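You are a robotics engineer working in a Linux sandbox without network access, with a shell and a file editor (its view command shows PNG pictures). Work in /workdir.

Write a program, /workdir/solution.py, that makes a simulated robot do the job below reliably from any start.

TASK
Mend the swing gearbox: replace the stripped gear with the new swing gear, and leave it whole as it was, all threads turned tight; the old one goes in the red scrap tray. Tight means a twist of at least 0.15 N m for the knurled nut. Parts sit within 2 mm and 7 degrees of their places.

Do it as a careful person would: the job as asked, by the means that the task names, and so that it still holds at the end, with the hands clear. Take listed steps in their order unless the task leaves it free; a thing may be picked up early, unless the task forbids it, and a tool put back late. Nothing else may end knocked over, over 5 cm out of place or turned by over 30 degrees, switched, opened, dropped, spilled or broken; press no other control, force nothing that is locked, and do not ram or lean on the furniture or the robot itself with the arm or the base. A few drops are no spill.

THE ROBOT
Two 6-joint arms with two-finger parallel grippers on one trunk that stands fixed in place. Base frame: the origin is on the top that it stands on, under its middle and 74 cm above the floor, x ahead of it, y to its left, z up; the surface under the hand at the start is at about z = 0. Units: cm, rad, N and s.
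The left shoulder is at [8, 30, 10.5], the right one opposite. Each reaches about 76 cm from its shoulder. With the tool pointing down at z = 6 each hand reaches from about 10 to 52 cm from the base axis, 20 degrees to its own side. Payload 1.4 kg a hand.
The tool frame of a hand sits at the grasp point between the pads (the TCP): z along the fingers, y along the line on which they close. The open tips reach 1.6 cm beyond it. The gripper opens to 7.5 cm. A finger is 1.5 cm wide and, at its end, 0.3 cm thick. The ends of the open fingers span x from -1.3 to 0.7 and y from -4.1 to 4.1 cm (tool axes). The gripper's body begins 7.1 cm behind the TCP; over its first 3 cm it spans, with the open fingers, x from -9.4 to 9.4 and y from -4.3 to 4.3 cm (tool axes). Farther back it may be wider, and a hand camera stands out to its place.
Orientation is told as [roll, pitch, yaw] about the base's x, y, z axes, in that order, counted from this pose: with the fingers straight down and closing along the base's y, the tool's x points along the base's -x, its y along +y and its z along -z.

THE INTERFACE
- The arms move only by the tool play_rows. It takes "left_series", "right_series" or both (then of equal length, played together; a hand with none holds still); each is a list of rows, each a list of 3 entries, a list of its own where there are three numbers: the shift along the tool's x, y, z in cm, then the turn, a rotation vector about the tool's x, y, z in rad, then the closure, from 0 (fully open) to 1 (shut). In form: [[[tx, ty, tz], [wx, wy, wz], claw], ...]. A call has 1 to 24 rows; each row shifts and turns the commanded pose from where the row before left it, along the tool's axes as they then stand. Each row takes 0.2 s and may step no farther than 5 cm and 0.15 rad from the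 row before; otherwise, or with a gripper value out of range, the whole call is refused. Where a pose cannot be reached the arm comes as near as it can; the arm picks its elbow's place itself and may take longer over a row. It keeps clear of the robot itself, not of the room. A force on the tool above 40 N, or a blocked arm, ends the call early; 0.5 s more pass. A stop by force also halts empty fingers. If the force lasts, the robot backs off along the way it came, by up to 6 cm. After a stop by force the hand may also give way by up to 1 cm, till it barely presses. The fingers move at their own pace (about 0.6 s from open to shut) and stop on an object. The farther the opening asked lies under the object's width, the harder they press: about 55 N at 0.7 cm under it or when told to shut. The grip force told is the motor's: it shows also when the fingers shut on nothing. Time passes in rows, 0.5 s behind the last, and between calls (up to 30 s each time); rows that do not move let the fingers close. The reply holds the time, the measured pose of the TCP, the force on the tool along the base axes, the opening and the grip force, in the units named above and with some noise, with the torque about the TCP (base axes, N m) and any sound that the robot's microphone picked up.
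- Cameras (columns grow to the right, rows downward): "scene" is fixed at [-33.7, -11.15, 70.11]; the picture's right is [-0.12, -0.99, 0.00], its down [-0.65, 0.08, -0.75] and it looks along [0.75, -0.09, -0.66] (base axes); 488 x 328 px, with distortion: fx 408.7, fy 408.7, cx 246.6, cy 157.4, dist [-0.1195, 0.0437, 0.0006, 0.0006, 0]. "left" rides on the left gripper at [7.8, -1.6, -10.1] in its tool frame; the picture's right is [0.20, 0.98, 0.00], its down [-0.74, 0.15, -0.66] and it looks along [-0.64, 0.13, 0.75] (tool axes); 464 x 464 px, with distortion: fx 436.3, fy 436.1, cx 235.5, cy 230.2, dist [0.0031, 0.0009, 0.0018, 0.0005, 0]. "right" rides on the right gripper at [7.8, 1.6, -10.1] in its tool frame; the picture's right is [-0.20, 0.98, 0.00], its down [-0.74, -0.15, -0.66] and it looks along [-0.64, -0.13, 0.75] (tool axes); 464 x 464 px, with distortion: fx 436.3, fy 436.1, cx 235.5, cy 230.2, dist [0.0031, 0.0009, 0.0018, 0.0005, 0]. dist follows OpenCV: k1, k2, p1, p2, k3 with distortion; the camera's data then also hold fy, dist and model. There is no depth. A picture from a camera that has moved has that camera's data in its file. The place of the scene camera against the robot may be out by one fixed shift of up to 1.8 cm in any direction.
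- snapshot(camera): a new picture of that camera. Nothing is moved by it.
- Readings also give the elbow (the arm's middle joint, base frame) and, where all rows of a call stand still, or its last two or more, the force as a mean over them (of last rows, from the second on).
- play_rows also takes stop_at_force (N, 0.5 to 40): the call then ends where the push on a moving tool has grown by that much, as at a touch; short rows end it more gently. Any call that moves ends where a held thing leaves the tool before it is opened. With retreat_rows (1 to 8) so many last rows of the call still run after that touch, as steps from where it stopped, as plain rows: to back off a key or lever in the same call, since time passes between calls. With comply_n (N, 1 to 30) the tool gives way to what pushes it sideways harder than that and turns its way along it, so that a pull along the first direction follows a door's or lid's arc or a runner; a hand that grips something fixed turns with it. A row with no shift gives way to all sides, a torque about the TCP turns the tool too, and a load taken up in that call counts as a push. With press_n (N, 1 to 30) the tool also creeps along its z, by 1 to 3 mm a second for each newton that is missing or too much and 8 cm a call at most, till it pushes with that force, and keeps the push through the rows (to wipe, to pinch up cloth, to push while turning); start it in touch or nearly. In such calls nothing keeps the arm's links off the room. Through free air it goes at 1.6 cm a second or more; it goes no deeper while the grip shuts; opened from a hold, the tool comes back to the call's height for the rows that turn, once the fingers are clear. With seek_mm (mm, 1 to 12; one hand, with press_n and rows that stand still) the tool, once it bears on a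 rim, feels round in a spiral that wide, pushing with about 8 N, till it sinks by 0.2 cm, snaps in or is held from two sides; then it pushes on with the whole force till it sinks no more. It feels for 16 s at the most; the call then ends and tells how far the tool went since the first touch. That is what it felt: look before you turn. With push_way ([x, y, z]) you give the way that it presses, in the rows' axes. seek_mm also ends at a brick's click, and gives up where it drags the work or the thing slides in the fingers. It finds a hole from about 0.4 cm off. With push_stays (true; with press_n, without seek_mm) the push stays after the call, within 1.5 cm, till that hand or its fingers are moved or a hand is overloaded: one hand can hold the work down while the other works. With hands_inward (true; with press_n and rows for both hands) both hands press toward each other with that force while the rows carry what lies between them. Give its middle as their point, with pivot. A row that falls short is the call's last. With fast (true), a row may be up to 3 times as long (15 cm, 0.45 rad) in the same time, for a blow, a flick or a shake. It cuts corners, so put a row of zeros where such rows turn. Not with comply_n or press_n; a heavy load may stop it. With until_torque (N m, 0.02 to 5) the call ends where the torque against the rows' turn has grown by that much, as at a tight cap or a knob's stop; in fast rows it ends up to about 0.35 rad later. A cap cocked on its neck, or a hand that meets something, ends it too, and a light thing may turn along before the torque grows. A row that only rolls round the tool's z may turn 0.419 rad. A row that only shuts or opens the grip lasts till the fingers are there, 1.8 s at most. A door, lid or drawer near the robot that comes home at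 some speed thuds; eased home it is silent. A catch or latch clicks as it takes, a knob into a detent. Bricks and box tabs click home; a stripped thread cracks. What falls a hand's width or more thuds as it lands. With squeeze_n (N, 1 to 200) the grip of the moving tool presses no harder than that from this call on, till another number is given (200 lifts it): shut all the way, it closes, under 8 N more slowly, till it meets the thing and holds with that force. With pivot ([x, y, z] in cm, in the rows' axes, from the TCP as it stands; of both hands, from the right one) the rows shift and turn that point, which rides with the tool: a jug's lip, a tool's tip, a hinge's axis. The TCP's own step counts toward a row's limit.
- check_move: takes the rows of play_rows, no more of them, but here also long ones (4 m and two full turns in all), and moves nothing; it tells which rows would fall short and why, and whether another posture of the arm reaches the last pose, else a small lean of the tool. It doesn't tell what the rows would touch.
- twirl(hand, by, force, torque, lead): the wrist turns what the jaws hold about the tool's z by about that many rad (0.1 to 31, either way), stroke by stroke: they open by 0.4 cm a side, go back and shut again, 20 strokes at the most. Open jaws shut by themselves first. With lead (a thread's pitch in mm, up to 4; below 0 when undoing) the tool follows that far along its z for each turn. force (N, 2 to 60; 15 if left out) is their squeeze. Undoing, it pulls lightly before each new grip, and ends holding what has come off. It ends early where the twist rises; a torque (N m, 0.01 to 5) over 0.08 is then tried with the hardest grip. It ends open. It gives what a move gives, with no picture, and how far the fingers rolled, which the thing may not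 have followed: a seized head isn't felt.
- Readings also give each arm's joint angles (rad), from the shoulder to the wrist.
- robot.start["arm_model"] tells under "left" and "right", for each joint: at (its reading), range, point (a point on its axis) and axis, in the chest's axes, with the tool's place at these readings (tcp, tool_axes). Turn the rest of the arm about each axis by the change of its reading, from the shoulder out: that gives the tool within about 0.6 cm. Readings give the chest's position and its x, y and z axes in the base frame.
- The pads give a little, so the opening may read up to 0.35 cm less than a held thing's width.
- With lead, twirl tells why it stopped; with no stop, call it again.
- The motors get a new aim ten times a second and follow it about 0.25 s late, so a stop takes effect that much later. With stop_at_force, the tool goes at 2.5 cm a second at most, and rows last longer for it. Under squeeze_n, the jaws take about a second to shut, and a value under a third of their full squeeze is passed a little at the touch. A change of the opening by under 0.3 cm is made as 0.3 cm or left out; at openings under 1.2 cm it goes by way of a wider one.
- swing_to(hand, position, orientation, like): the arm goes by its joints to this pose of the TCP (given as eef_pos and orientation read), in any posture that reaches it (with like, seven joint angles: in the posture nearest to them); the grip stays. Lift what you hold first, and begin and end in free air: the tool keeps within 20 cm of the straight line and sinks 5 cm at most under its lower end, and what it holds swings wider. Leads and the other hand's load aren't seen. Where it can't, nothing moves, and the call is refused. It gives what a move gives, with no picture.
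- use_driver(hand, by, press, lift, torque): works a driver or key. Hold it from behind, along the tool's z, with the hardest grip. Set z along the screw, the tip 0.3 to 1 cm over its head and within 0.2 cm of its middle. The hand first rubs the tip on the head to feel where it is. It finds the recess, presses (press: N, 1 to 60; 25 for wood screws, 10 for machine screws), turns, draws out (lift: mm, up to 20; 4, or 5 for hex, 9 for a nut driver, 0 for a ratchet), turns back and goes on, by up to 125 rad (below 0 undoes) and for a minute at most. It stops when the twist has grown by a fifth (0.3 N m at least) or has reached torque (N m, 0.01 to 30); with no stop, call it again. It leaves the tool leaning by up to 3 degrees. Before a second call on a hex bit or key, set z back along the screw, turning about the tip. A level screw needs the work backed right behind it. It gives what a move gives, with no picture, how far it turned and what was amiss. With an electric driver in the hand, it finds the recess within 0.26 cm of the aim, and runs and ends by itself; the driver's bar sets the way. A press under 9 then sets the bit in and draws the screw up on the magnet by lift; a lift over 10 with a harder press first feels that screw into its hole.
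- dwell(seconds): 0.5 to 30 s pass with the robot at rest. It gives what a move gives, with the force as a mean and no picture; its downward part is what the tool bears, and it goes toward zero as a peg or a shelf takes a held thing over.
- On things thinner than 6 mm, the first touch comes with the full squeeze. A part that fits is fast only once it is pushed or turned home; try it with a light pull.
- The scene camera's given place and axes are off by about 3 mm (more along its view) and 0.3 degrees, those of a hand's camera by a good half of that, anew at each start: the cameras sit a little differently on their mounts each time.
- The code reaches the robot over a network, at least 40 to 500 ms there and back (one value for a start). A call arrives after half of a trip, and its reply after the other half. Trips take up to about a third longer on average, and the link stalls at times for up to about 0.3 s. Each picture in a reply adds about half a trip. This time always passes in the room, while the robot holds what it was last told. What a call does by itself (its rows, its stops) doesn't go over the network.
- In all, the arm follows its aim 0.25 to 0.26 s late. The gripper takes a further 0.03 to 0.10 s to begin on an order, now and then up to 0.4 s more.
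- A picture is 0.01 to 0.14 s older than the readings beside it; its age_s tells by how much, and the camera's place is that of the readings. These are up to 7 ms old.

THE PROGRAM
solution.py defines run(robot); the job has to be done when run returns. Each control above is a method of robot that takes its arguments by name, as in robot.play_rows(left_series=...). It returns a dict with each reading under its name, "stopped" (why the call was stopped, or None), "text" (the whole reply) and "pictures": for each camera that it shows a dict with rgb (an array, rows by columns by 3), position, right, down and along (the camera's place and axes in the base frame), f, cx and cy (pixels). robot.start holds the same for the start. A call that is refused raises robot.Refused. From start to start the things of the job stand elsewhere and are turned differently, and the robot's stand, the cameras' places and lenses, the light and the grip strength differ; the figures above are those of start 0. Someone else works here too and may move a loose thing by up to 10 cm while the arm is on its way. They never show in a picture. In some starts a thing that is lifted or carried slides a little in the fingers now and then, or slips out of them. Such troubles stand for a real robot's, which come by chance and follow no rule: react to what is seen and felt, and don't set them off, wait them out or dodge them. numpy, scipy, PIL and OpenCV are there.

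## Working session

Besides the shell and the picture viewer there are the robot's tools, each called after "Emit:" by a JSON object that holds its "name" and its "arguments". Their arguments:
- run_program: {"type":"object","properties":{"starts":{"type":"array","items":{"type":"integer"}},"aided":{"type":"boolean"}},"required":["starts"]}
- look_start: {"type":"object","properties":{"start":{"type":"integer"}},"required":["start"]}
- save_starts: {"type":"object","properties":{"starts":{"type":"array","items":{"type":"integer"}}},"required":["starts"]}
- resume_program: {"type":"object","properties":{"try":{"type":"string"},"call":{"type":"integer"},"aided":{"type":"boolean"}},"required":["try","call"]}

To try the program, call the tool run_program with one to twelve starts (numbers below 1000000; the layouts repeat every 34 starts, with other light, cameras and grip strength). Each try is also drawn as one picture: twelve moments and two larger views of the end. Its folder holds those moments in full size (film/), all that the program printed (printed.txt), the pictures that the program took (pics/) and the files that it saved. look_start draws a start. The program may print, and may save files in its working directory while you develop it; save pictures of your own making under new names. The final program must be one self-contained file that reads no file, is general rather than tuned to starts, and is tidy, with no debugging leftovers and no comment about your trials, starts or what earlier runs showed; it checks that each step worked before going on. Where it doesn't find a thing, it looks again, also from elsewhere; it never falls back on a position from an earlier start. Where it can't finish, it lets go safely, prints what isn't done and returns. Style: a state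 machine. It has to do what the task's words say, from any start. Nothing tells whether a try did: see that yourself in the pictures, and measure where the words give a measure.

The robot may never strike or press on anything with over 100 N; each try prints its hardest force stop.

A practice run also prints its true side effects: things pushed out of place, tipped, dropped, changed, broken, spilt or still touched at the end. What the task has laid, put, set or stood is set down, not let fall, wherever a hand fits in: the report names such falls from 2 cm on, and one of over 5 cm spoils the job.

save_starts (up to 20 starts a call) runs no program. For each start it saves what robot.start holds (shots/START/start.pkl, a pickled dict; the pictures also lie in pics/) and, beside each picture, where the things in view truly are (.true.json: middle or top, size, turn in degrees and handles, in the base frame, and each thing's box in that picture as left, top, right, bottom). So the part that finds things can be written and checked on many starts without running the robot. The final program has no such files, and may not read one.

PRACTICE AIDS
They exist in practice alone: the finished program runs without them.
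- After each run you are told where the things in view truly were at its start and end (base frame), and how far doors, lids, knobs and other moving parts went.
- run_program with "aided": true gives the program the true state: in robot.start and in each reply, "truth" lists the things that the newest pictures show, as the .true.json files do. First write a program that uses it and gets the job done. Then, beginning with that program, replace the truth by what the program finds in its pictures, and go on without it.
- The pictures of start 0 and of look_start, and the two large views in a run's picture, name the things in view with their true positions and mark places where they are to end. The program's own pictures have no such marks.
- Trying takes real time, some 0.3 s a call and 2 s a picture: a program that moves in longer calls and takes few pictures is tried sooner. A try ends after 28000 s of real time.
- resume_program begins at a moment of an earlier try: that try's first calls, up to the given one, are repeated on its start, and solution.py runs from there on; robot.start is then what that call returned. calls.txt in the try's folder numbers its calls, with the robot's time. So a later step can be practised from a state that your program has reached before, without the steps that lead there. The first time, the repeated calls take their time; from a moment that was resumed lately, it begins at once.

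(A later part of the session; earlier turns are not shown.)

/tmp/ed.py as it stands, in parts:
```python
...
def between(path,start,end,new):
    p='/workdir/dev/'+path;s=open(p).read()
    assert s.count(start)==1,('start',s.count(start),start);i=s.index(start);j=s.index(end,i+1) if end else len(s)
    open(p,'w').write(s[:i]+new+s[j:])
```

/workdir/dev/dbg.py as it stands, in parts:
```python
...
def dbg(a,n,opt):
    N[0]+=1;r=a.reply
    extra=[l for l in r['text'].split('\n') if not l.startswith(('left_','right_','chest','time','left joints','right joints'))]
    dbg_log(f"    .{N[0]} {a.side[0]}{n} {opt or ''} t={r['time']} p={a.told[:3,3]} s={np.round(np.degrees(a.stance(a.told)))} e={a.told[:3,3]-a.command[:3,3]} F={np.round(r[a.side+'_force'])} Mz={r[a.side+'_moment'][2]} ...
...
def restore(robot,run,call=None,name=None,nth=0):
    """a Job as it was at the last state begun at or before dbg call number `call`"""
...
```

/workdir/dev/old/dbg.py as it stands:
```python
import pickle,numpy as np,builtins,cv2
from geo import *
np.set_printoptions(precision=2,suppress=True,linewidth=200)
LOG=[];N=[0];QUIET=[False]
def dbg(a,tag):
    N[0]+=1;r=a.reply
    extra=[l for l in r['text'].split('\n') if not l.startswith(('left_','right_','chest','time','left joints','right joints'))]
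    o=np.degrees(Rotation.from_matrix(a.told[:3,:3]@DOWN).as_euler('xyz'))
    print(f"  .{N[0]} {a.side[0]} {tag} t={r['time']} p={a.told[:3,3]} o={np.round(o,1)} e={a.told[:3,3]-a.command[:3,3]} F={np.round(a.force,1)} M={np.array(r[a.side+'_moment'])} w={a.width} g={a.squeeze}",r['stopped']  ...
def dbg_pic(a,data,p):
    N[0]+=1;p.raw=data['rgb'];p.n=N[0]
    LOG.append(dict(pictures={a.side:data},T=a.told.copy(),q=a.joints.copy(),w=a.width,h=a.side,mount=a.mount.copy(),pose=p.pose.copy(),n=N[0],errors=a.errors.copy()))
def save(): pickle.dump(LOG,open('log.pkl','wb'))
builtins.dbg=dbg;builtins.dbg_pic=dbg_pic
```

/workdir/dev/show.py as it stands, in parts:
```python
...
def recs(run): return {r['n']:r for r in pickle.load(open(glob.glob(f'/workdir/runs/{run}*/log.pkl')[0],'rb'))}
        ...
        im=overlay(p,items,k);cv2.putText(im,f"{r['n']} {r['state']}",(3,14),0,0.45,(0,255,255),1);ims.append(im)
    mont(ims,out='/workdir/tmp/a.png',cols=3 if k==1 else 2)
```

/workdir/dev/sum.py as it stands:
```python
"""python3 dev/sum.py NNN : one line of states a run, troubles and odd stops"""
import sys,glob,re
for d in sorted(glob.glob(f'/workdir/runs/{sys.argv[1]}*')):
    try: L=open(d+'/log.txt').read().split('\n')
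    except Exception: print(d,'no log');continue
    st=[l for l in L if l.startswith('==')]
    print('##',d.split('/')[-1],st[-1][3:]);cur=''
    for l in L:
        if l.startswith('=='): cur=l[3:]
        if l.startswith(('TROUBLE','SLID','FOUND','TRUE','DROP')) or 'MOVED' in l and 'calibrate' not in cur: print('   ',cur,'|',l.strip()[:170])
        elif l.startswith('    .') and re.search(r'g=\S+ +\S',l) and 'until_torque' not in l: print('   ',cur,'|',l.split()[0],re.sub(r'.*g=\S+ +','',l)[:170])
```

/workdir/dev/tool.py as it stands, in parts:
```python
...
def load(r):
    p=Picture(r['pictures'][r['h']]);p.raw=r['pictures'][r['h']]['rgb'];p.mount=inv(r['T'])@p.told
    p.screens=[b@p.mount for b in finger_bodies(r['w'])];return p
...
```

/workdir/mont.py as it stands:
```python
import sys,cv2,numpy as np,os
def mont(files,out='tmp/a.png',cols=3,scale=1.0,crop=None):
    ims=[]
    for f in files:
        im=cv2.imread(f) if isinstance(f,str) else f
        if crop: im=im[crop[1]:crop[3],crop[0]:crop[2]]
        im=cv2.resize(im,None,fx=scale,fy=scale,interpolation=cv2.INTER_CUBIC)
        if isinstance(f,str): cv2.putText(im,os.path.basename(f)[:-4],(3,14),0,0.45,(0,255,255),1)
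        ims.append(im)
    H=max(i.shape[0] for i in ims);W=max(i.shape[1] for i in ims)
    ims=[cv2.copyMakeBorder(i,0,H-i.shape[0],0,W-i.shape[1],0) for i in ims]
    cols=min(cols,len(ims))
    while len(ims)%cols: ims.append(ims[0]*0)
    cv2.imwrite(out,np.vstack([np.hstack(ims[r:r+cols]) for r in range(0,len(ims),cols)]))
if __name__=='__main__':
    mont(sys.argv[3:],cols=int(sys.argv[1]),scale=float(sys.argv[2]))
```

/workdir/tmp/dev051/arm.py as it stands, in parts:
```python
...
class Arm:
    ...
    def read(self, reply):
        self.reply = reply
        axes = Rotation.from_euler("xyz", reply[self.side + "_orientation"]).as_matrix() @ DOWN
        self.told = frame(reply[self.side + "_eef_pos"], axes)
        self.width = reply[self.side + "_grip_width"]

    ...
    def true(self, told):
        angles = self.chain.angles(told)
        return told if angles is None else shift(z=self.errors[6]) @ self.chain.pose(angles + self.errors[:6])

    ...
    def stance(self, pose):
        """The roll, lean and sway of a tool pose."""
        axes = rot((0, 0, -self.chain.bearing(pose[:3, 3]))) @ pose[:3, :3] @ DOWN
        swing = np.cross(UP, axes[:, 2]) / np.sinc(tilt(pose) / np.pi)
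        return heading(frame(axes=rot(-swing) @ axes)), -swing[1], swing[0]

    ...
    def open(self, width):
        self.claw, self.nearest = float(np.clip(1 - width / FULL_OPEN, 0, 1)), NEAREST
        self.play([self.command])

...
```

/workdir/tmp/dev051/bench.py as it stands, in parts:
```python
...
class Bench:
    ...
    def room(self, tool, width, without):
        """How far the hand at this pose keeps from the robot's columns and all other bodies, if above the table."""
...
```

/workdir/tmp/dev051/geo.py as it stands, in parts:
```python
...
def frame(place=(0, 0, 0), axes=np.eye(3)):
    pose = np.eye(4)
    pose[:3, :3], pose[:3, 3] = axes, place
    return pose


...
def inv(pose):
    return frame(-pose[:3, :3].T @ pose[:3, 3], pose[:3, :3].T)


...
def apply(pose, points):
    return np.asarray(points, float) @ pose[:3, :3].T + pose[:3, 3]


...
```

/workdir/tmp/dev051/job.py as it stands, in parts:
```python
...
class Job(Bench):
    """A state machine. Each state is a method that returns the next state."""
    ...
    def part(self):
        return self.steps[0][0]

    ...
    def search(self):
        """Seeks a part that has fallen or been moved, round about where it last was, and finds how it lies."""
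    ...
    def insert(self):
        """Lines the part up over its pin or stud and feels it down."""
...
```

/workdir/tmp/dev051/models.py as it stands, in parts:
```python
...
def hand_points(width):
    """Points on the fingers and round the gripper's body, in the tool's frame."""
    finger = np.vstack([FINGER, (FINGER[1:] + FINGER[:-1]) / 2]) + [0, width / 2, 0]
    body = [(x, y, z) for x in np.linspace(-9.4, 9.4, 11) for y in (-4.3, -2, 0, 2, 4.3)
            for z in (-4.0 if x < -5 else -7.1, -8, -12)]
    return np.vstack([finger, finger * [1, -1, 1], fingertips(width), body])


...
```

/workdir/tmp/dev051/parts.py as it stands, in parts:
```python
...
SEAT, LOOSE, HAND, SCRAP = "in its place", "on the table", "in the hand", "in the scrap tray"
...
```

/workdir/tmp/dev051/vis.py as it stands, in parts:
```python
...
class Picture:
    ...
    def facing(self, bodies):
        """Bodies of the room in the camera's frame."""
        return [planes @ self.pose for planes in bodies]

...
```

```bash
cd /workdir && cp tmp/solution_044.py solution.py && rm -rf tmp/dev051 && mkdir tmp/dev051 && cp dev/{geo,vis,models,arm,parts,bench,job}.py tmp/dev051/; for s in 195 197 198 199 202; do python3 dev/sum.py 051_start$s | cut -c1-200 | grep -v "practice drop" | uniq | head -34 | tail -22; done
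```

```text
    deliver second nut (call 513, t=931.2) | .516 heard: thud
    deliver second nut (call 513, t=931.2) | DROP second nut [-6.39 -0.35 11.71]
    search second nut (call 523, t=946.1) | FOUND [17.41  9.85  0.57] 1.5366729844276343
    search second nut (call 523, t=946.1) | TRUE ([16.6, 9.6, 0.7], 0, 'G', [-19.4, 0.1, 0.8]) ([25.8, -21.5, 0.7], 0, 'G', [13.0, 1.1, 0.6])
    grasp new gear (call 704, t=1205.5) | TROUBLE the new gear is not where it was
    deliver second nut (call 970, t=1486.3) | .973 heard: thud
    deliver second nut (call 970, t=1486.3) | DROP second nut [11.69  9.86 11.93]
    search second nut (call 980, t=1499.1) | FOUND [ 40.32 -15.99   0.53] 178.77487448332408
    search second nut (call 980, t=1499.1) | TRUE ([39.4, -16.3, 0.7], 180, 'G', [11.4, 15.6, 1.0]) ([25.8, -21.5, 0.7], 0, 'G', [13.0, 1.1, 0.9])
    put_aside second nut (call 1027, t=1598.8) | TROUBLE the second nut is yet to be seen standing
    search second nut (call 1049, t=1630.8) | FOUND [ 36.92 -22.28   0.47] 1.3985910970246789
    search second nut (call 1049, t=1630.8) | TRUE ([36.0, -22.5, 0.7], 0, 'G', [16.6, 10.8, 0.7]) ([25.8, -21.5, 0.7], 0, 'G', [13.1, 1.1, 0.6])
    deliver first nut (call 1264, t=1949.2) | .1267 heard: thud
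    deliver first nut (call 1264, t=1949.2) | DROP first nut [ 7.05 -1.83 11.87]
    search first nut (call 1274, t=1961.4) | FOUND [ 20.77 -17.09   1.55] 1.8985644200847216
    search first nut (call 1274, t=1961.4) | TRUE ([19.1, -4.0, 7.0], 0, 'G', [-5.4, -1.0, 6.9]) ([19.7, -17.3, 1.7], 0, 'G', [7.6, -3.7, 1.6])
    grasp first nut (call 1298, t=2028.7) | TROUBLE the right hand is held up
    grasp first nut (call 1318, t=2060.0) | TROUBLE the right hand is held up
    search first nut (call 1336, t=2085.8) | FOUND [ 20.79 -17.04   1.54] 1.8820465029547688
    search first nut (call 1336, t=2085.8) | TRUE ([19.1, -4.0, 7.0], 0, 'G', [-5.4, -1.0, 7.0]) ([19.7, -17.3, 1.7], 0, 'G', [7.6, -3.7, 1.6])
    grasp first nut (call 1360, t=2150.2) | TROUBLE the right hand is held up
    grasp first nut (call 1381, t=2182.6) | TROUBLE the fingers are held up over the first nut
## 051_start197 withdraw second nut (call 770, t=1596.3)
    deliver first nut (call 131, t=208.7) | DROP first nut [ 2.85  3.87 11.83]
    search first nut (call 141, t=224.2) | FOUND [ 24.8  -12.91   1.56] 179.4544492085599
    search first nut (call 141, t=224.2) | TRUE ([22.1, -1.9, 7.0], 0, 'G', [-5.9, 0.1, 7.0]) ([25.1, -12.5, 1.7], 180, 'G', [2.8, 6.8, 1.7])
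    put_aside first nut (call 186, t=325.6) | TROUBLE the first nut is yet to be seen standing
    search first nut (call 209, t=361.1) | FOUND [ 33.29 -18.79   0.78] 89.62467410903452
    search first nut (call 209, t=361.1) | TRUE ([22.1, -1.9, 7.0], 0, 'G', [-6.1, 0.0, 6.9]) ([33.7, -18.1, 1.1], 90, 'G', [4.7, 16.8, 1.0])
    put_aside first nut (call 257, t=466.1) | TROUBLE the first nut is yet to be seen standing
    search first nut (call 278, t=496.1) | FOUND [ 36.15 -12.09   0.71] 48.81623326948533
    search first nut (call 278, t=496.1) | TRUE ([22.1, -1.9, 7.0], 0, 'G', [-6.0, -0.0, 7.0]) ([36.5, -11.5, 0.9], 47, 'G', [-2.4, 16.9, 0.8])
    put_aside first nut (call 321, t=589.8) | TROUBLE the first nut is yet to be seen standing
    search first nut (call 344, t=623.6) | FOUND [ 39.36 -18.24   0.49] 0.6802366876927132
    search first nut (call 344, t=623.6) | TRUE ([22.1, -1.9, 7.0], 0, 'G', [-6.1, 0.0, 7.0]) ([39.8, -17.5, 0.7], 0, 'G', [1.9, 22.2, 0.6])
    deliver second nut (call 546, t=941.4) | DROP second nut [-4.83 -0.24 11.81]
    search second nut (call 556, t=956.4) | TRUE ([6.7, -8.7, 0.7], 0, 'G', [5.6, -11.9, 0.8]) ([24.7, -22.6, 0.7], 0, 'G', [12.1, 9.9, 0.8])
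    search second nut (call 556, t=956.4) | TROUBLE the second nut is not to be seen
    search second nut (call 628, t=1170.6) | TRUE ([6.7, -8.7, 0.7], 0, 'G', [5.7, -11.7, 0.7]) ([24.7, -22.6, 0.7], 0, 'G', [12.2, 10.1, 0.7])
    search second nut (call 628, t=1170.6) | TROUBLE the second nut is not to be seen
    search second nut (call 700, t=1384.2) | TRUE ([6.7, -8.7, 0.7], 0, 'G', [5.6, -11.8, 0.7]) ([24.7, -22.6, 0.7], 0, 'G', [12.1, 10.0, 0.8])
    search second nut (call 700, t=1384.2) | TROUBLE the second nut is not to be seen
## 051_start198 withdraw first nut (call 326, t=632.1)
    deliver first nut (call 132, t=207.9) | DROP first nut [ 4.28  2.21 11.74]
    search first nut (call 142, t=223.1) | FOUND [39.65 16.98  1.87] 47.40446480625305
    search first nut (call 142, t=223.1) | TRUE ([43.7, 23.1, 7.0], 0, 'G', [-5.1, -0.6, 7.0]) ([39.0, 17.4, 2.0], 48, 'G', [1.2, 3.3, 2.0])
    grasp first nut (call 166, t=290.2) | TROUBLE the first nut is out of reach
    grasp first nut (call 176, t=312.4) | TROUBLE the first nut is out of reach
    search first nut (call 182, t=320.9) | FOUND [39.65 17.01  1.84] 46.86491754031917
    search first nut (call 182, t=320.9) | TRUE ([43.7, 23.1, 7.0], 0, 'G', [-5.1, -0.5, 7.0]) ([39.0, 17.4, 2.0], 48, 'G', [1.2, 3.3, 2.0])
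    grasp first nut (call 206, t=385.6) | TROUBLE the first nut is out of reach
    grasp first nut (call 216, t=406.8) | TROUBLE the first nut is out of reach
    grasp first nut (call 226, t=420.7) | TROUBLE the first nut is out of reach
    grasp first nut (call 236, t=434.7) | TROUBLE the first nut is out of reach
    search first nut (call 242, t=443.2) | FOUND [39.62 17.02  1.82] 47.45764655826497
    search first nut (call 242, t=443.2) | TRUE ([43.7, 23.1, 7.0], 0, 'G', [-5.1, -0.6, 7.0]) ([39.0, 17.4, 2.0], 48, 'G', [1.2, 3.3, 2.0])
    grasp first nut (call 266, t=508.6) | TROUBLE the first nut is out of reach
    grasp first nut (call 276, t=529.8) | TROUBLE the first nut is out of reach
    grasp first nut (call 286, t=543.7) | TROUBLE the first nut is out of reach
    grasp first nut (call 296, t=557.8) | TROUBLE the first nut is out of reach
    search first nut (call 302, t=566.7) | FOUND [39.62 17.01  1.84] 46.8457822422984
    search first nut (call 302, t=566.7) | TRUE ([43.7, 23.1, 7.0], 0, 'G', [-5.1, -0.6, 7.0]) ([39.0, 17.4, 2.0], 48, 'G', [1.2, 3.3, 2.0])
    grasp first nut (call 326, t=632.1) | TROUBLE the first nut is out of reach
    deliver second nut (call 474, t=769.2) | DROP second nut [-5.98  0.65 11.85]
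    search second nut (call 484, t=783.9) | FOUND [13.19  8.73  1.13] 177.82821136918074
    search second nut (call 484, t=783.9) | TRUE ([13.2, 8.6, 1.1], 180, 'G', [-13.4, -0.7, 1.0]) ([21.0, -15.0, 0.7], 0, 'G', [10.1, -8.7, 0.7])
    grasp second nut (call 502, t=828.0) | TROUBLE the fingers are held up over the second nut
    grasp second nut (call 523, t=869.4) | TROUBLE the fingers are held up over the second nut
    search second nut (call 544, t=902.1) | FOUND [13.2   8.71  1.15] 178.00804066576572
    search second nut (call 544, t=902.1) | TRUE ([13.2, 8.6, 1.1], 180, 'G', [-13.5, -0.7, 0.9]) ([21.0, -15.0, 0.7], 0, 'G', [10.1, -8.7, 0.7])
    grasp second nut (call 562, t=949.7) | TROUBLE the fingers are held up over the second nut
    grasp second nut (call 586, t=989.4) | TROUBLE the fingers are held up over the second nut
    grasp second nut (call 606, t=1020.2) | TROUBLE the second nut is not where it was
    grasp second nut (call 619, t=1044.2) | TROUBLE the second nut is not where it was
    search second nut (call 631, t=1063.4) | FOUND [13.16  8.72  1.12] 178.01304119468372
    search second nut (call 631, t=1063.4) | TRUE ([13.2, 8.6, 1.1], 180, 'G', [-13.4, -0.6, 0.9]) ([21.0, -15.0, 0.7], 0, 'G', [10.2, -8.6, 0.7])
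    grasp second nut (call 649, t=1108.9) | TROUBLE the fingers are held up over the second nut
    grasp second nut (call 669, t=1149.5) | TROUBLE the fingers are held up over the second nut
    grasp second nut (call 696, t=1185.9) | TROUBLE the second nut is not where it was
    grasp second nut (call 710, t=1210.4) | TROUBLE the fingers are held up over the second nut
    search second nut (call 727, t=1237.9) | FOUND [13.21  8.68  1.12] 178.28977202308917
    search second nut (call 727, t=1237.9) | TRUE ([13.2, 8.6, 1.1], 180, 'G', [-13.4, -0.6, 0.9]) ([21.0, -15.0, 0.7], 0, 'G', [10.2, -8.6, 0.6])
    grasp second nut (call 745, t=1282.5) | TROUBLE the second nut is not where it was
    withdraw second nut (call 748, t=1296.0) | .750 right hand out of reach, approached as far as the arm can: row 8 (row 8: the arm would meet the robot's body; short by 1.5 cm and 0.035 rad)
    withdraw second nut (call 748, t=1296.0) | TROUBLE the right arm was stopped: out of reach
## 051_start202 withdraw second nut (call 1090, t=1975.0)
    deliver first nut (call 125, t=194.9) | DROP first nut [ 5.26 -2.49 11.76]
    search first nut (call 135, t=209.0) | FOUND [10.08 14.88  1.07] 90.86350357754213
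    search first nut (call 135, t=209.0) | TRUE ([27.5, 23.1, 7.0], 0, 'G', [-5.6, 1.3, 6.9]) ([10.7, 14.6, 1.1], 90, 'G', [11.2, -7.1, 1.0])
    put_aside first nut (call 211, t=414.0) | TROUBLE the first nut is yet to be seen standing
    search first nut (call 234, t=449.2) | FOUND [34.28 30.67  0.47] 3.1549625175696403
    search first nut (call 234, t=449.2) | TRUE ([27.5, 23.1, 7.0], 0, 'G', [-5.6, 1.3, 7.0]) ([35.4, 29.8, 0.7], 0, 'G', [-15.7, 3.7, 0.7])
    deliver second nut (call 402, t=723.3) | DROP second nut [-5.44  3.51 11.79]
    search second nut (call 412, t=738.5) | FOUND [29.62 31.01  0.81] 43.75360468632914
    search second nut (call 412, t=738.5) | TRUE ([30.8, 30.2, 0.9], 42, 'G', [-13.2, -0.3, 0.9]) ([29.1, 31.6, 0.7], 0, 'G', [-13.3, -2.5, 0.7])
    put_aside second nut (call 460, t=835.3) | TROUBLE the second nut is yet to be seen standing
    search second nut (call 480, t=863.0) | FOUND [36.09 29.37  0.52] 2.820147162833834
    search second nut (call 480, t=863.0) | TRUE ([37.2, 28.5, 0.7], 0, 'G', [-15.8, 5.8, 0.7]) ([29.0, 31.6, 0.7], 0, 'G', [-13.4, -2.6, 0.7])
    deliver second nut (call 864, t=1324.9) | .867 heard: thud
    deliver second nut (call 864, t=1324.9) | DROP second nut [-5.17 -0.77 11.86]
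    search second nut (call 874, t=1337.9) | TRUE ([11.7, 32.2, 1.1], 90, 'G', [-3.6, -16.9, 1.2]) ([29.0, 31.6, 0.7], 0, 'G', [-13.4, -2.6, 0.8])
    search second nut (call 874, t=1337.9) | TROUBLE the second nut is not to be seen
    search second nut (call 948, t=1552.7) | TRUE ([11.7, 32.2, 1.1], 90, 'G', [-3.4, -16.9, 1.1]) ([29.0, 31.6, 0.7], 0, 'G', [-13.2, -2.6, 0.7])
    search second nut (call 948, t=1552.7) | TROUBLE the second nut is not to be seen
    search second nut (call 1022, t=1770.1) | TRUE ([11.7, 32.2, 1.1], 90, 'G', [-3.6, -16.9, 1.1]) ([29.0, 31.6, 0.7], 0, 'G', [-13.5, -2.7, 0.7])
    search second nut (call 1022, t=1770.1) | TROUBLE the second nut is not to be seen
```

```bash
cd /workdir && python3 - <<'E'
import sys;sys.path[:0]=['dev','.']
from show import *
ims=[]
for run,ns in (('051_start197',(560,)),('051_start198',(150,160)),('051_start199',(505,510)),('051_start195',(1303,1310,1324,1370))):
    R=recs(run)
    for n in ns:
        r=R[min(R,key=lambda m:abs(m-n))];im=cv2.imdecode(r['png'],1)[:,:,::-1].copy();cv2.putText(im,f"{run[-3:]} {r['n']} {r['state']}",(3,14),0,0.5,(0,255,255),1);ims.append(im)
mont(ims,out='/workdir/tmp/a.png',cols=3)
E
awk '/== grasp first nut \(call 1298/,/== recover/' runs/051_start195/log.txt | cut -c1-150; awk '/== grasp second nut \(call 502/,/== recover/' runs/051_start199/log.txt | cut -c1-150
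```

```text
== grasp first nut (call 1298, t=2028.7)
hold [-40.99   0.33  -1.87] [ 20.74 -17.07   2.65]
    .1299 r13  t=2037.7 p=[ 20.14 -17.83  12.16] s=[-42.  -2.  -3.] e=[-0.09  0.02  0.05] F=[-1. -0.  0.] Mz=-0.02 w=7.51 g=0.1 
    .1300 r1  t=2040.2 p=[ 20.23 -17.87  12.17] s=[-42.  -2.  -3.] e=[ 0.   -0.02  0.06] F=[0. 1. 0.] Mz=0.0 w=3.09 g=0.0 
  #1301 first nut table 0.81 [ 20.77 -17.15   0.86] [-1.5  1.2] 0
    .1302 r4  t=2042.0 p=[ 20.12 -17.79   6.54] s=[-42.  -2.  -1.] e=[-0.14  0.11  1.84] F=[ 1. -1. 16.] Mz=-0.06 w=3.06 g=0.0 
    .1303 r1  t=2042.9 p=[ 20.12 -17.79   6.53] s=[-42.  -2.  -1.] e=[-0.14  0.11  1.83] F=[ 2. -2. 15.] Mz=-0.02 w=3.09 g=0.0 
    .1304 r1  t=2043.8 p=[ 20.13 -17.79   6.49] s=[-42.  -1.  -1.] e=[-0.16  0.14  2.24] F=[ 0. -3. 18.] Mz=-0.12 w=3.06 g=0.0 
    .1305 r1  t=2044.6 p=[ 20.12 -17.78   6.48] s=[-42.  -1.  -1.] e=[-0.17  0.15  2.23] F=[-0. -2. 19.] Mz=-0.07 w=3.06 g=0.1 
    .1306 r1  t=2045.6 p=[ 20.12 -17.78   6.48] s=[-42.  -1.  -1.] e=[-0.17  0.16  2.23] F=[ 1. -2. 19.] Mz=-0.02 w=3.06 g=0.1 
    .1307 r1  t=2046.5 p=[ 20.11 -17.78   6.48] s=[-42.  -1.  -1.] e=[-0.18  0.16  2.23] F=[ 0. -2. 19.] Mz=-0.07 w=3.06 g=0.1 
    .1308 r1  t=2047.3 p=[ 20.11 -17.78   6.47] s=[-42.  -1.  -1.] e=[-0.18  0.16  2.22] F=[ 0. -2. 18.] Mz=-0.08 w=3.06 g=0.1 
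TROUBLE the right hand is held up
== recover first nut (call 1308, t=2047.3)
== grasp second nut (call 502, t=828.0)
hold [ 84.62  -3.51 -34.43] [12.63  8.89  2.31]
    .503 r24  t=841.4 p=[11.9   9.32 12.14] s=[ 45.   4. -27.] e=[-0.02 -0.08 -0.27] F=[-1.  5.  1.] Mz=-0.02 w=7.5 g=0.0 
    .504 r10  t=844.1 p=[12.57  9.03  6.62] s=[ 85.  -3. -34.] e=[-0.02 -0.02  0.11] F=[ 0. -0. -0.] Mz=0.01 w=7.5 g=0.0 
    .505 r1  t=847.0 p=[12.62  8.88  6.25] s=[ 85.  -3. -34.] e=[ 0.03 -0.17 -0.26] F=[-0.  0.  0.] Mz=0.02 w=3.06 g=0.1 
  #506 second nut table 0.66 [13.25  8.79  1.83] [-2.5  0.3] 180
    .507 r2  t=848.5 p=[12.67  9.2   4.62] s=[ 85.  -3. -34.] e=[0.04 0.08 0.1 ] F=[ 0. -0.  1.] Mz=-0.02 w=3.06 g=0.1 
    .508 r1  t=849.4 p=[12.6   9.13  4.45] s=[ 85.  -3. -34.] e=[0.01 0.07 0.01] F=[-0. -2. -1.] Mz=0.03 w=3.06 g=0.0 
  #509 second nut table 0.63 [13.11  8.83  1.83] [-2.7 -0.2] 180
line_up [ 0.11 -0.04 -0.08] [-0.28 -0.48 -0.28]
    .510 r2  t=850.9 p=[12.52  9.16  4.21] s=[ 85.  -3. -34.] e=[-0.    0.07  0.37] F=[0. 0. 1.] Mz=0.02 w=3.06 g=0.1 
    .511 r2  t=852.0 p=[12.49  9.04  3.83] s=[ 85.  -3. -34.] e=[-0.01 -0.06  0.59] F=[-0.  0.  2.] Mz=-0.03 w=3.06 g=0.1 
    .512 r2  t=853.1 p=[12.65  9.02  3.77] s=[ 85.  -3. -34.] e=[ 0.15 -0.17  1.13] F=[-1.  1.  3.] Mz=-0.02 w=3.06 g=0.1 
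TROUBLE the fingers are held up over the second nut
== recover second nut (call 512, t=853.1)
```

View /workdir/tmp/a.png

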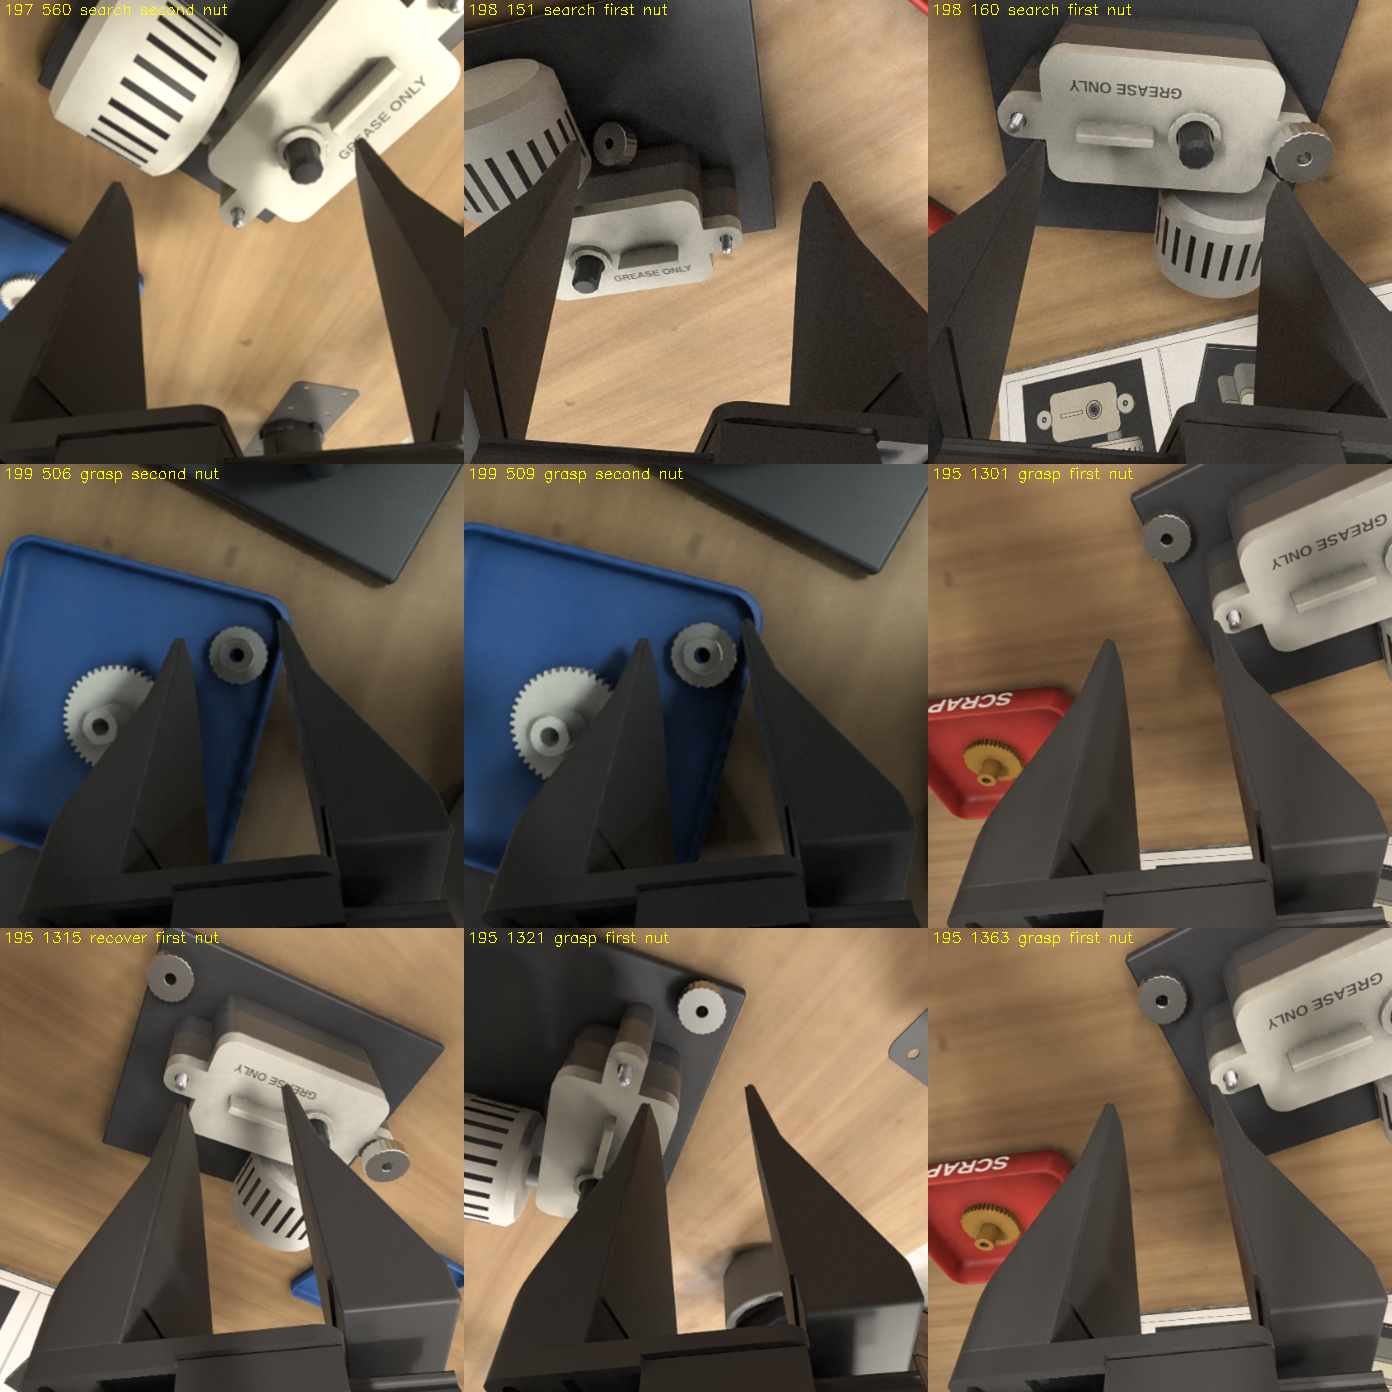

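```bash
cd /workdir && cat > tmp/t_stall.py <<'E'
import sys;sys.path[:0]=['dev','.']
import dbg,re
from job import *
class Rb: start=None
for call in (1298,1318,1360,1381):
    j,_=dbg.restore(Rb,'051_start195',call)
    L=open('runs/051_start195/log.txt').read().split(f'== grasp first nut (call {call},')[1].split('TROUBLE')[0].strip().split('\n')
    m=re.search(r'p=\[(.*?)\] s=\[(.*?)\].*F=\[(.*?)\]',L[-1]);p=np.array(m[1].split(),float);s=np.radians(np.array(m[2].split(),float))
    T=j.arm.true(j.arm.facing(p,*s));B=inv(T)@j.box
    print(call,L[1],'| stall z %.2f'%T[2,3],m[3],'room %.2f'%j.room(T,3.1,j.part))
    for nm,q in (('stud',(5.6,0,7.2)),('ear',(6.1,-0.5,6.3)),('corner',(4.34,-2.54,6.3)),('fin',(3.1,0,7.5)),('knob',(-1.4,0,8.2)),('motor',(-3.6,8.6,7.6))): print('    ',nm,apply(B,q))
E
python3 tmp/t_stall.py; awk '/== search second nut \(call 556/,/TROUBLE/' runs/051_start197/log.txt | grep -v "^    \.\|box \|sync" | cut -c1-130 | head; grep -n "def floor" -A14 dev/vis.py; grep -n "def clearance" -A8 dev/vis.py
```

```text
1298 hold [-40.99   0.33  -1.87] [ 20.74 -17.07   2.65] | stall z 6.38  0. -2. 18. room 0.34
     stud [-2.24  2.58 -0.79]
     ear [-1.86  1.95  0.09]
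     corner [0.54 3.16 0.07]
     fin [-1.64  5.01 -1.06]
     knob [-0.55  9.38 -1.7 ]
     motor [-8.34 13.6  -0.88]
1318 hold [94.29 -0.    0.  ] [ 20.82 -17.12   2.66] | stall z 5.73 -4. -4. 13. room 0.32
     stud [-0.33 -3.2  -1.43]
     ear [-0.16 -2.5  -0.54]
     corner [-2.72 -1.66 -0.56]
     fin [-2.47 -4.49 -1.72]
     knob [-6.33 -6.82 -2.39]
     motor [ -3.79 -15.31  -1.66]
1360 hold [-41.34   0.94  -1.63] [ 20.76 -17.02   2.64] | stall z 6.49  0. -3. 20. room 0.26
     stud [-2.1   2.54 -0.68]
     ear [-1.73  1.91  0.21]
     corner [0.68 3.12 0.19]
     fin [-1.49  4.97 -0.94]
     knob [-0.4   9.35 -1.57]
     motor [-8.19 13.57 -0.75]
1381 hold [108.97  -4.47  13.  ] [ 20.84 -17.09   2.72] | stall z 4.06 -3. -4. 13. room 0.04
     stud [ 0.07 -3.47 -3.34]
     ear [ 0.28 -2.78 -2.45]
     corner [-2.33 -2.6  -1.81]
     fin [-1.71 -5.24 -3.25]
     knob [-4.96 -8.43 -3.24]
     motor [ -0.41 -16.05  -3.9 ]
== search second nut (call 556, t=956.4)
  #591-598 find second nut 0.77 217 [ 6.44 -8.91  0.67] 1 
  #591-598 find second nut 0.54 209 [ 6.25 -8.59  0.53] 44 
  #591-598 find second nut 0.53 189 [ 6.23 -8.67  0.59] 45 
  #591-598 find second nut 0.52 192 [ 6.33 -8.6   0.59] 45 
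  #591-598 find second nut 0.46 227 [ 6.64 -8.79  0.85] 47 
  #591-598 find second nut 0.42 221 [ 6.33 -8.63  0.88] 84 
  #591-598 find second nut 0.45 222 [ 6.22 -8.56  0.75] 87 
  #591-598 find second nut 0.43 218 [ 6.28 -8.82  1.  ] 88 
  #591-598 find second nut 0.51 302 [ 6.31 -8.73  0.94] 179 
49:def floor(places, bodies):
50-    """The places set onto the highest of the convex bodies that is under each, or onto the table."""
51-    heights = np.zeros(len(places))
52-    for planes in bodies:
53-        level, tops = places[:, :2] @ planes[:, :2].T + planes[:, 3], planes[:, 2] > 0.01
54-        top = (-level[:, tops] / planes[tops, 2]).min(axis=1)
55-        heights = np.maximum(heights, top * ((level + np.outer(top, planes[:, 2])).max(axis=1) < 0.01))
56-    return np.c_[places[:, :2], heights]
57-
58-
59-def grid(middle, half, step):
60-    """Level places within a radius of a point."""
61-    x, y = np.meshgrid(*[np.arange(-half, half + step / 2, step)] * 2)
62-    return (np.c_[x.ravel(), y.ravel(), np.zeros(x.size)] + middle)[np.hypot(x, y).ravel() <= half]
63-
44:def clearance(points, bodies):
45-    """How near the points come to the convex bodies; below 0 where one is inside."""
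46-    return min(float((points @ planes[:, :3].T + planes[:, 3]).max(axis=1).min()) for planes in bodies)
47-
48-
49-def floor(places, bodies):
50-    """The places set onto the highest of the convex bodies that is under each, or onto the table."""
51-    heights = np.zeros(len(places))
52-    for planes in bodies:
```

```bash
cd /workdir && python3 - <<'E'
import sys;sys.path.insert(0,'dev')
from ed import *
between('models.py','def hand_points(width):','def finger_bodies','''def hand_points(width):
    """Points on the fingers' faces and round the gripper's body, in the tool's frame."""
    points = []
    for z in np.r_[1.6, 0.8, 0:-4:-0.5, -4:-7:-1]:
        back = np.interp(z, (-7, -2, 0.8, 1.6), (-7.7, -3.5, -1.0, -0.8))
        thickness = np.interp(z, (-7, -2, 0, 1.6), (3.0, 1.0, 0.48, 0.3))
        points += [(x, side * (width / 2 + y), z) for x in np.linspace(back, 0.7, int(3 - back))
                   for y in (0, thickness) for side in (1, -1)]
    body = [(x, y, z) for x in np.linspace(-9.4, 9.4, 11) for y in (-4.3, -2, 0, 2, 4.3)
            for z in (-4.0 if x < -5 else -7.1, -8, -12)]
    return np.array(points + body)


''')
E
cat > tmp/t_holds.py <<'E'
import sys,glob,pickle,time;sys.path[:0]=['dev','.']
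import dbg,builtins
from job import *
import bench,models,importlib.util
builtins.dbg_log=lambda *a:None
src=open('tmp/dev051/models.py').read();ns={};exec(src,ns);old=ns['hand_points'];new=models.hand_points
class Rb: start=None
class Stop(Exception): pass
res=[]
def probe(j,state,hp):
    bench.hand_points=hp;out={}
    best=Job.best
    def b(s,choices,width,part,rise):
        t=time.time();r=best(s,choices,width,part,rise)
        if r is not None:
            tools=[c for c in choices if c[2] is r or (np.isscalar(r) and c[2]==r)][0][1]
            out.update(room=min(s.room(T,width,part) for T in tools),st=np.degrees(s.arm.stance(tools[0])).round(),n=len(tools),t=time.time()-t)
        raise Stop
    Job.best=b
    try: state()
    except Stop: pass
    finally: Job.best=best
    return out
for d in sorted(glob.glob('runs/04[36]_*')+glob.glob('runs/051_*'))[int(sys.argv[1])::2]:
    try: S=pickle.load(open(d+'/states.pkl','rb'))
    except Exception: continue
    for n,name,_ in S:
        if not name.startswith(('grasp','insert')): continue
        j,state=dbg.restore(Rb,d[5:],n,name)
        if name.startswith('grasp') and j.part.threaded and j.part.at==SEAT: continue
        for a in j.arms: a.told=a.command
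        a,b=probe(j,state,old),probe(j,state,new)
        res.append((name,b.get('room',-9)))
        if bool(a)!=bool(b) or a and (a['n']!=b['n'] or abs(a['st'][1:]-b['st'][1:]).max()>3): print(d[5:],n,name,a.get('st'),b.get('st'),'%.2f %.2f'%(a.get('room',-9),b.get('room',-9)),a.get('n'),b.get('n'),flush=True)
for k in sorted({r[0] for r in res}): v=[r[1] for r in res if r[0]==k];print(k,len(v),np.sort(v)[:4].round(2),np.median(v).round(2))
E
(OMP_NUM_THREADS=1 timeout 560 python3 tmp/t_holds.py 0 > tmp/h0.txt 2>&1 &) ; OMP_NUM_THREADS=1 timeout 560 python3 tmp/t_holds.py 1 > tmp/h1.txt 2>&1; sleep 5; cat tmp/h0.txt tmp/h1.txt | cut -c1-150
```

```text
051_start195 746 insert new gear [24. -7. -3.] [-6. -7.  1.] 0.42 0.21 1 1
051_start195 1381 grasp first nut [109.  -4.  13.] [34. 25. 17.] 0.05 0.05 1 1
051_start196 478 grasp second nut [67. 17. 38.] [-57.  24. -36.] 0.56 0.40 1 1
051_start200 733 grasp second nut [59. 27. 33.] [58. 24. 28.] 0.11 0.11 1 1
grasp cover 23 [0.8 0.8 0.8 0.8] 2.53
grasp first nut 31 [-9. -9. -9. -9.] 0.82
grasp new gear 14 [3.28 3.66 3.95 4.5 ] 6.26
grasp second nut 21 [0.11 0.13 0.36 0.4 ] 1.75
grasp stripped gear 11 [0.48 0.55 0.55 0.55] 0.55
grasp worm wheel 24 [1.19 1.19 1.2  1.2 ] 2.09
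insert cover 11 [0.74 0.75 0.75 0.82] 0.86
insert first nut 10 [0.07 0.15 0.16 0.16] 0.17
insert new gear 11 [0.4  0.4  0.45 0.52] 0.54
insert second nut 10 [0.12 0.13 0.18 0.2 ] 0.2
insert worm wheel 11 [1.06 1.09 1.11 1.11] 1.19
```

```bash
cd /workdir; sleep 20; echo h0; cat tmp/h0.txt | cut -c1-150; grep -n "seat\[2, 3\]) @ part.seat\|seat\[2, 3\]) @ self.seat" dev/{job,bench,parts}.py
```

```text
h0
051_start195 746 insert new gear [24. -7. -3.] [-6. -7.  1.] 0.42 0.21 1 1
051_start195 1381 grasp first nut [109.  -4.  13.] [34. 25. 17.] 0.05 0.05 1 1
051_start201 469 grasp second nut [99. -1. 32.] [98.  2. 15.] 0.11 0.08 1 1
grasp cover 24 [0.8 0.8 0.8 0.8] 3.97
grasp first nut 33 [0.05 0.06 0.06 0.07] 1.13
grasp new gear 18 [1.57 1.8  1.82 1.85] 4.86
grasp second nut 30 [0.08 0.1  0.74 1.05] 1.65
grasp stripped gear 11 [0.42 0.48 0.55 0.55] 0.55
grasp worm wheel 27 [0.85 1.19 1.2  1.2 ] 2.78
insert cover 11 [0.7  0.72 0.74 0.76] 0.83
insert first nut 12 [0.11 0.12 0.15 0.15] 0.18
insert new gear 11 [0.21 0.47 0.55 0.55] 0.56
insert second nut 11 [0.12 0.16 0.18 0.19] 0.21
insert worm wheel 11 [1.07 1.11 1.11 1.13] 1.16
dev/job.py:127:            part.pose = shift(z=(inv(self.box) @ pose)[2, 3] - part.seat[2, 3]) @ part.seat
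dev/job.py:347:            tool = self.box @ shift(z=height - part.seat[2, 3]) @ part.seat @ spin(turn) @ inv(part.pose)
dev/job.py:378:            part.at, part.pose = SEAT, shift(z=part.rest - part.seat[2, 3]) @ part.seat
dev/bench.py:163:        pose = part.pose if part.fin else shift(z=part.pose[2, 3] - part.seat[2, 3]) @ part.seat
```

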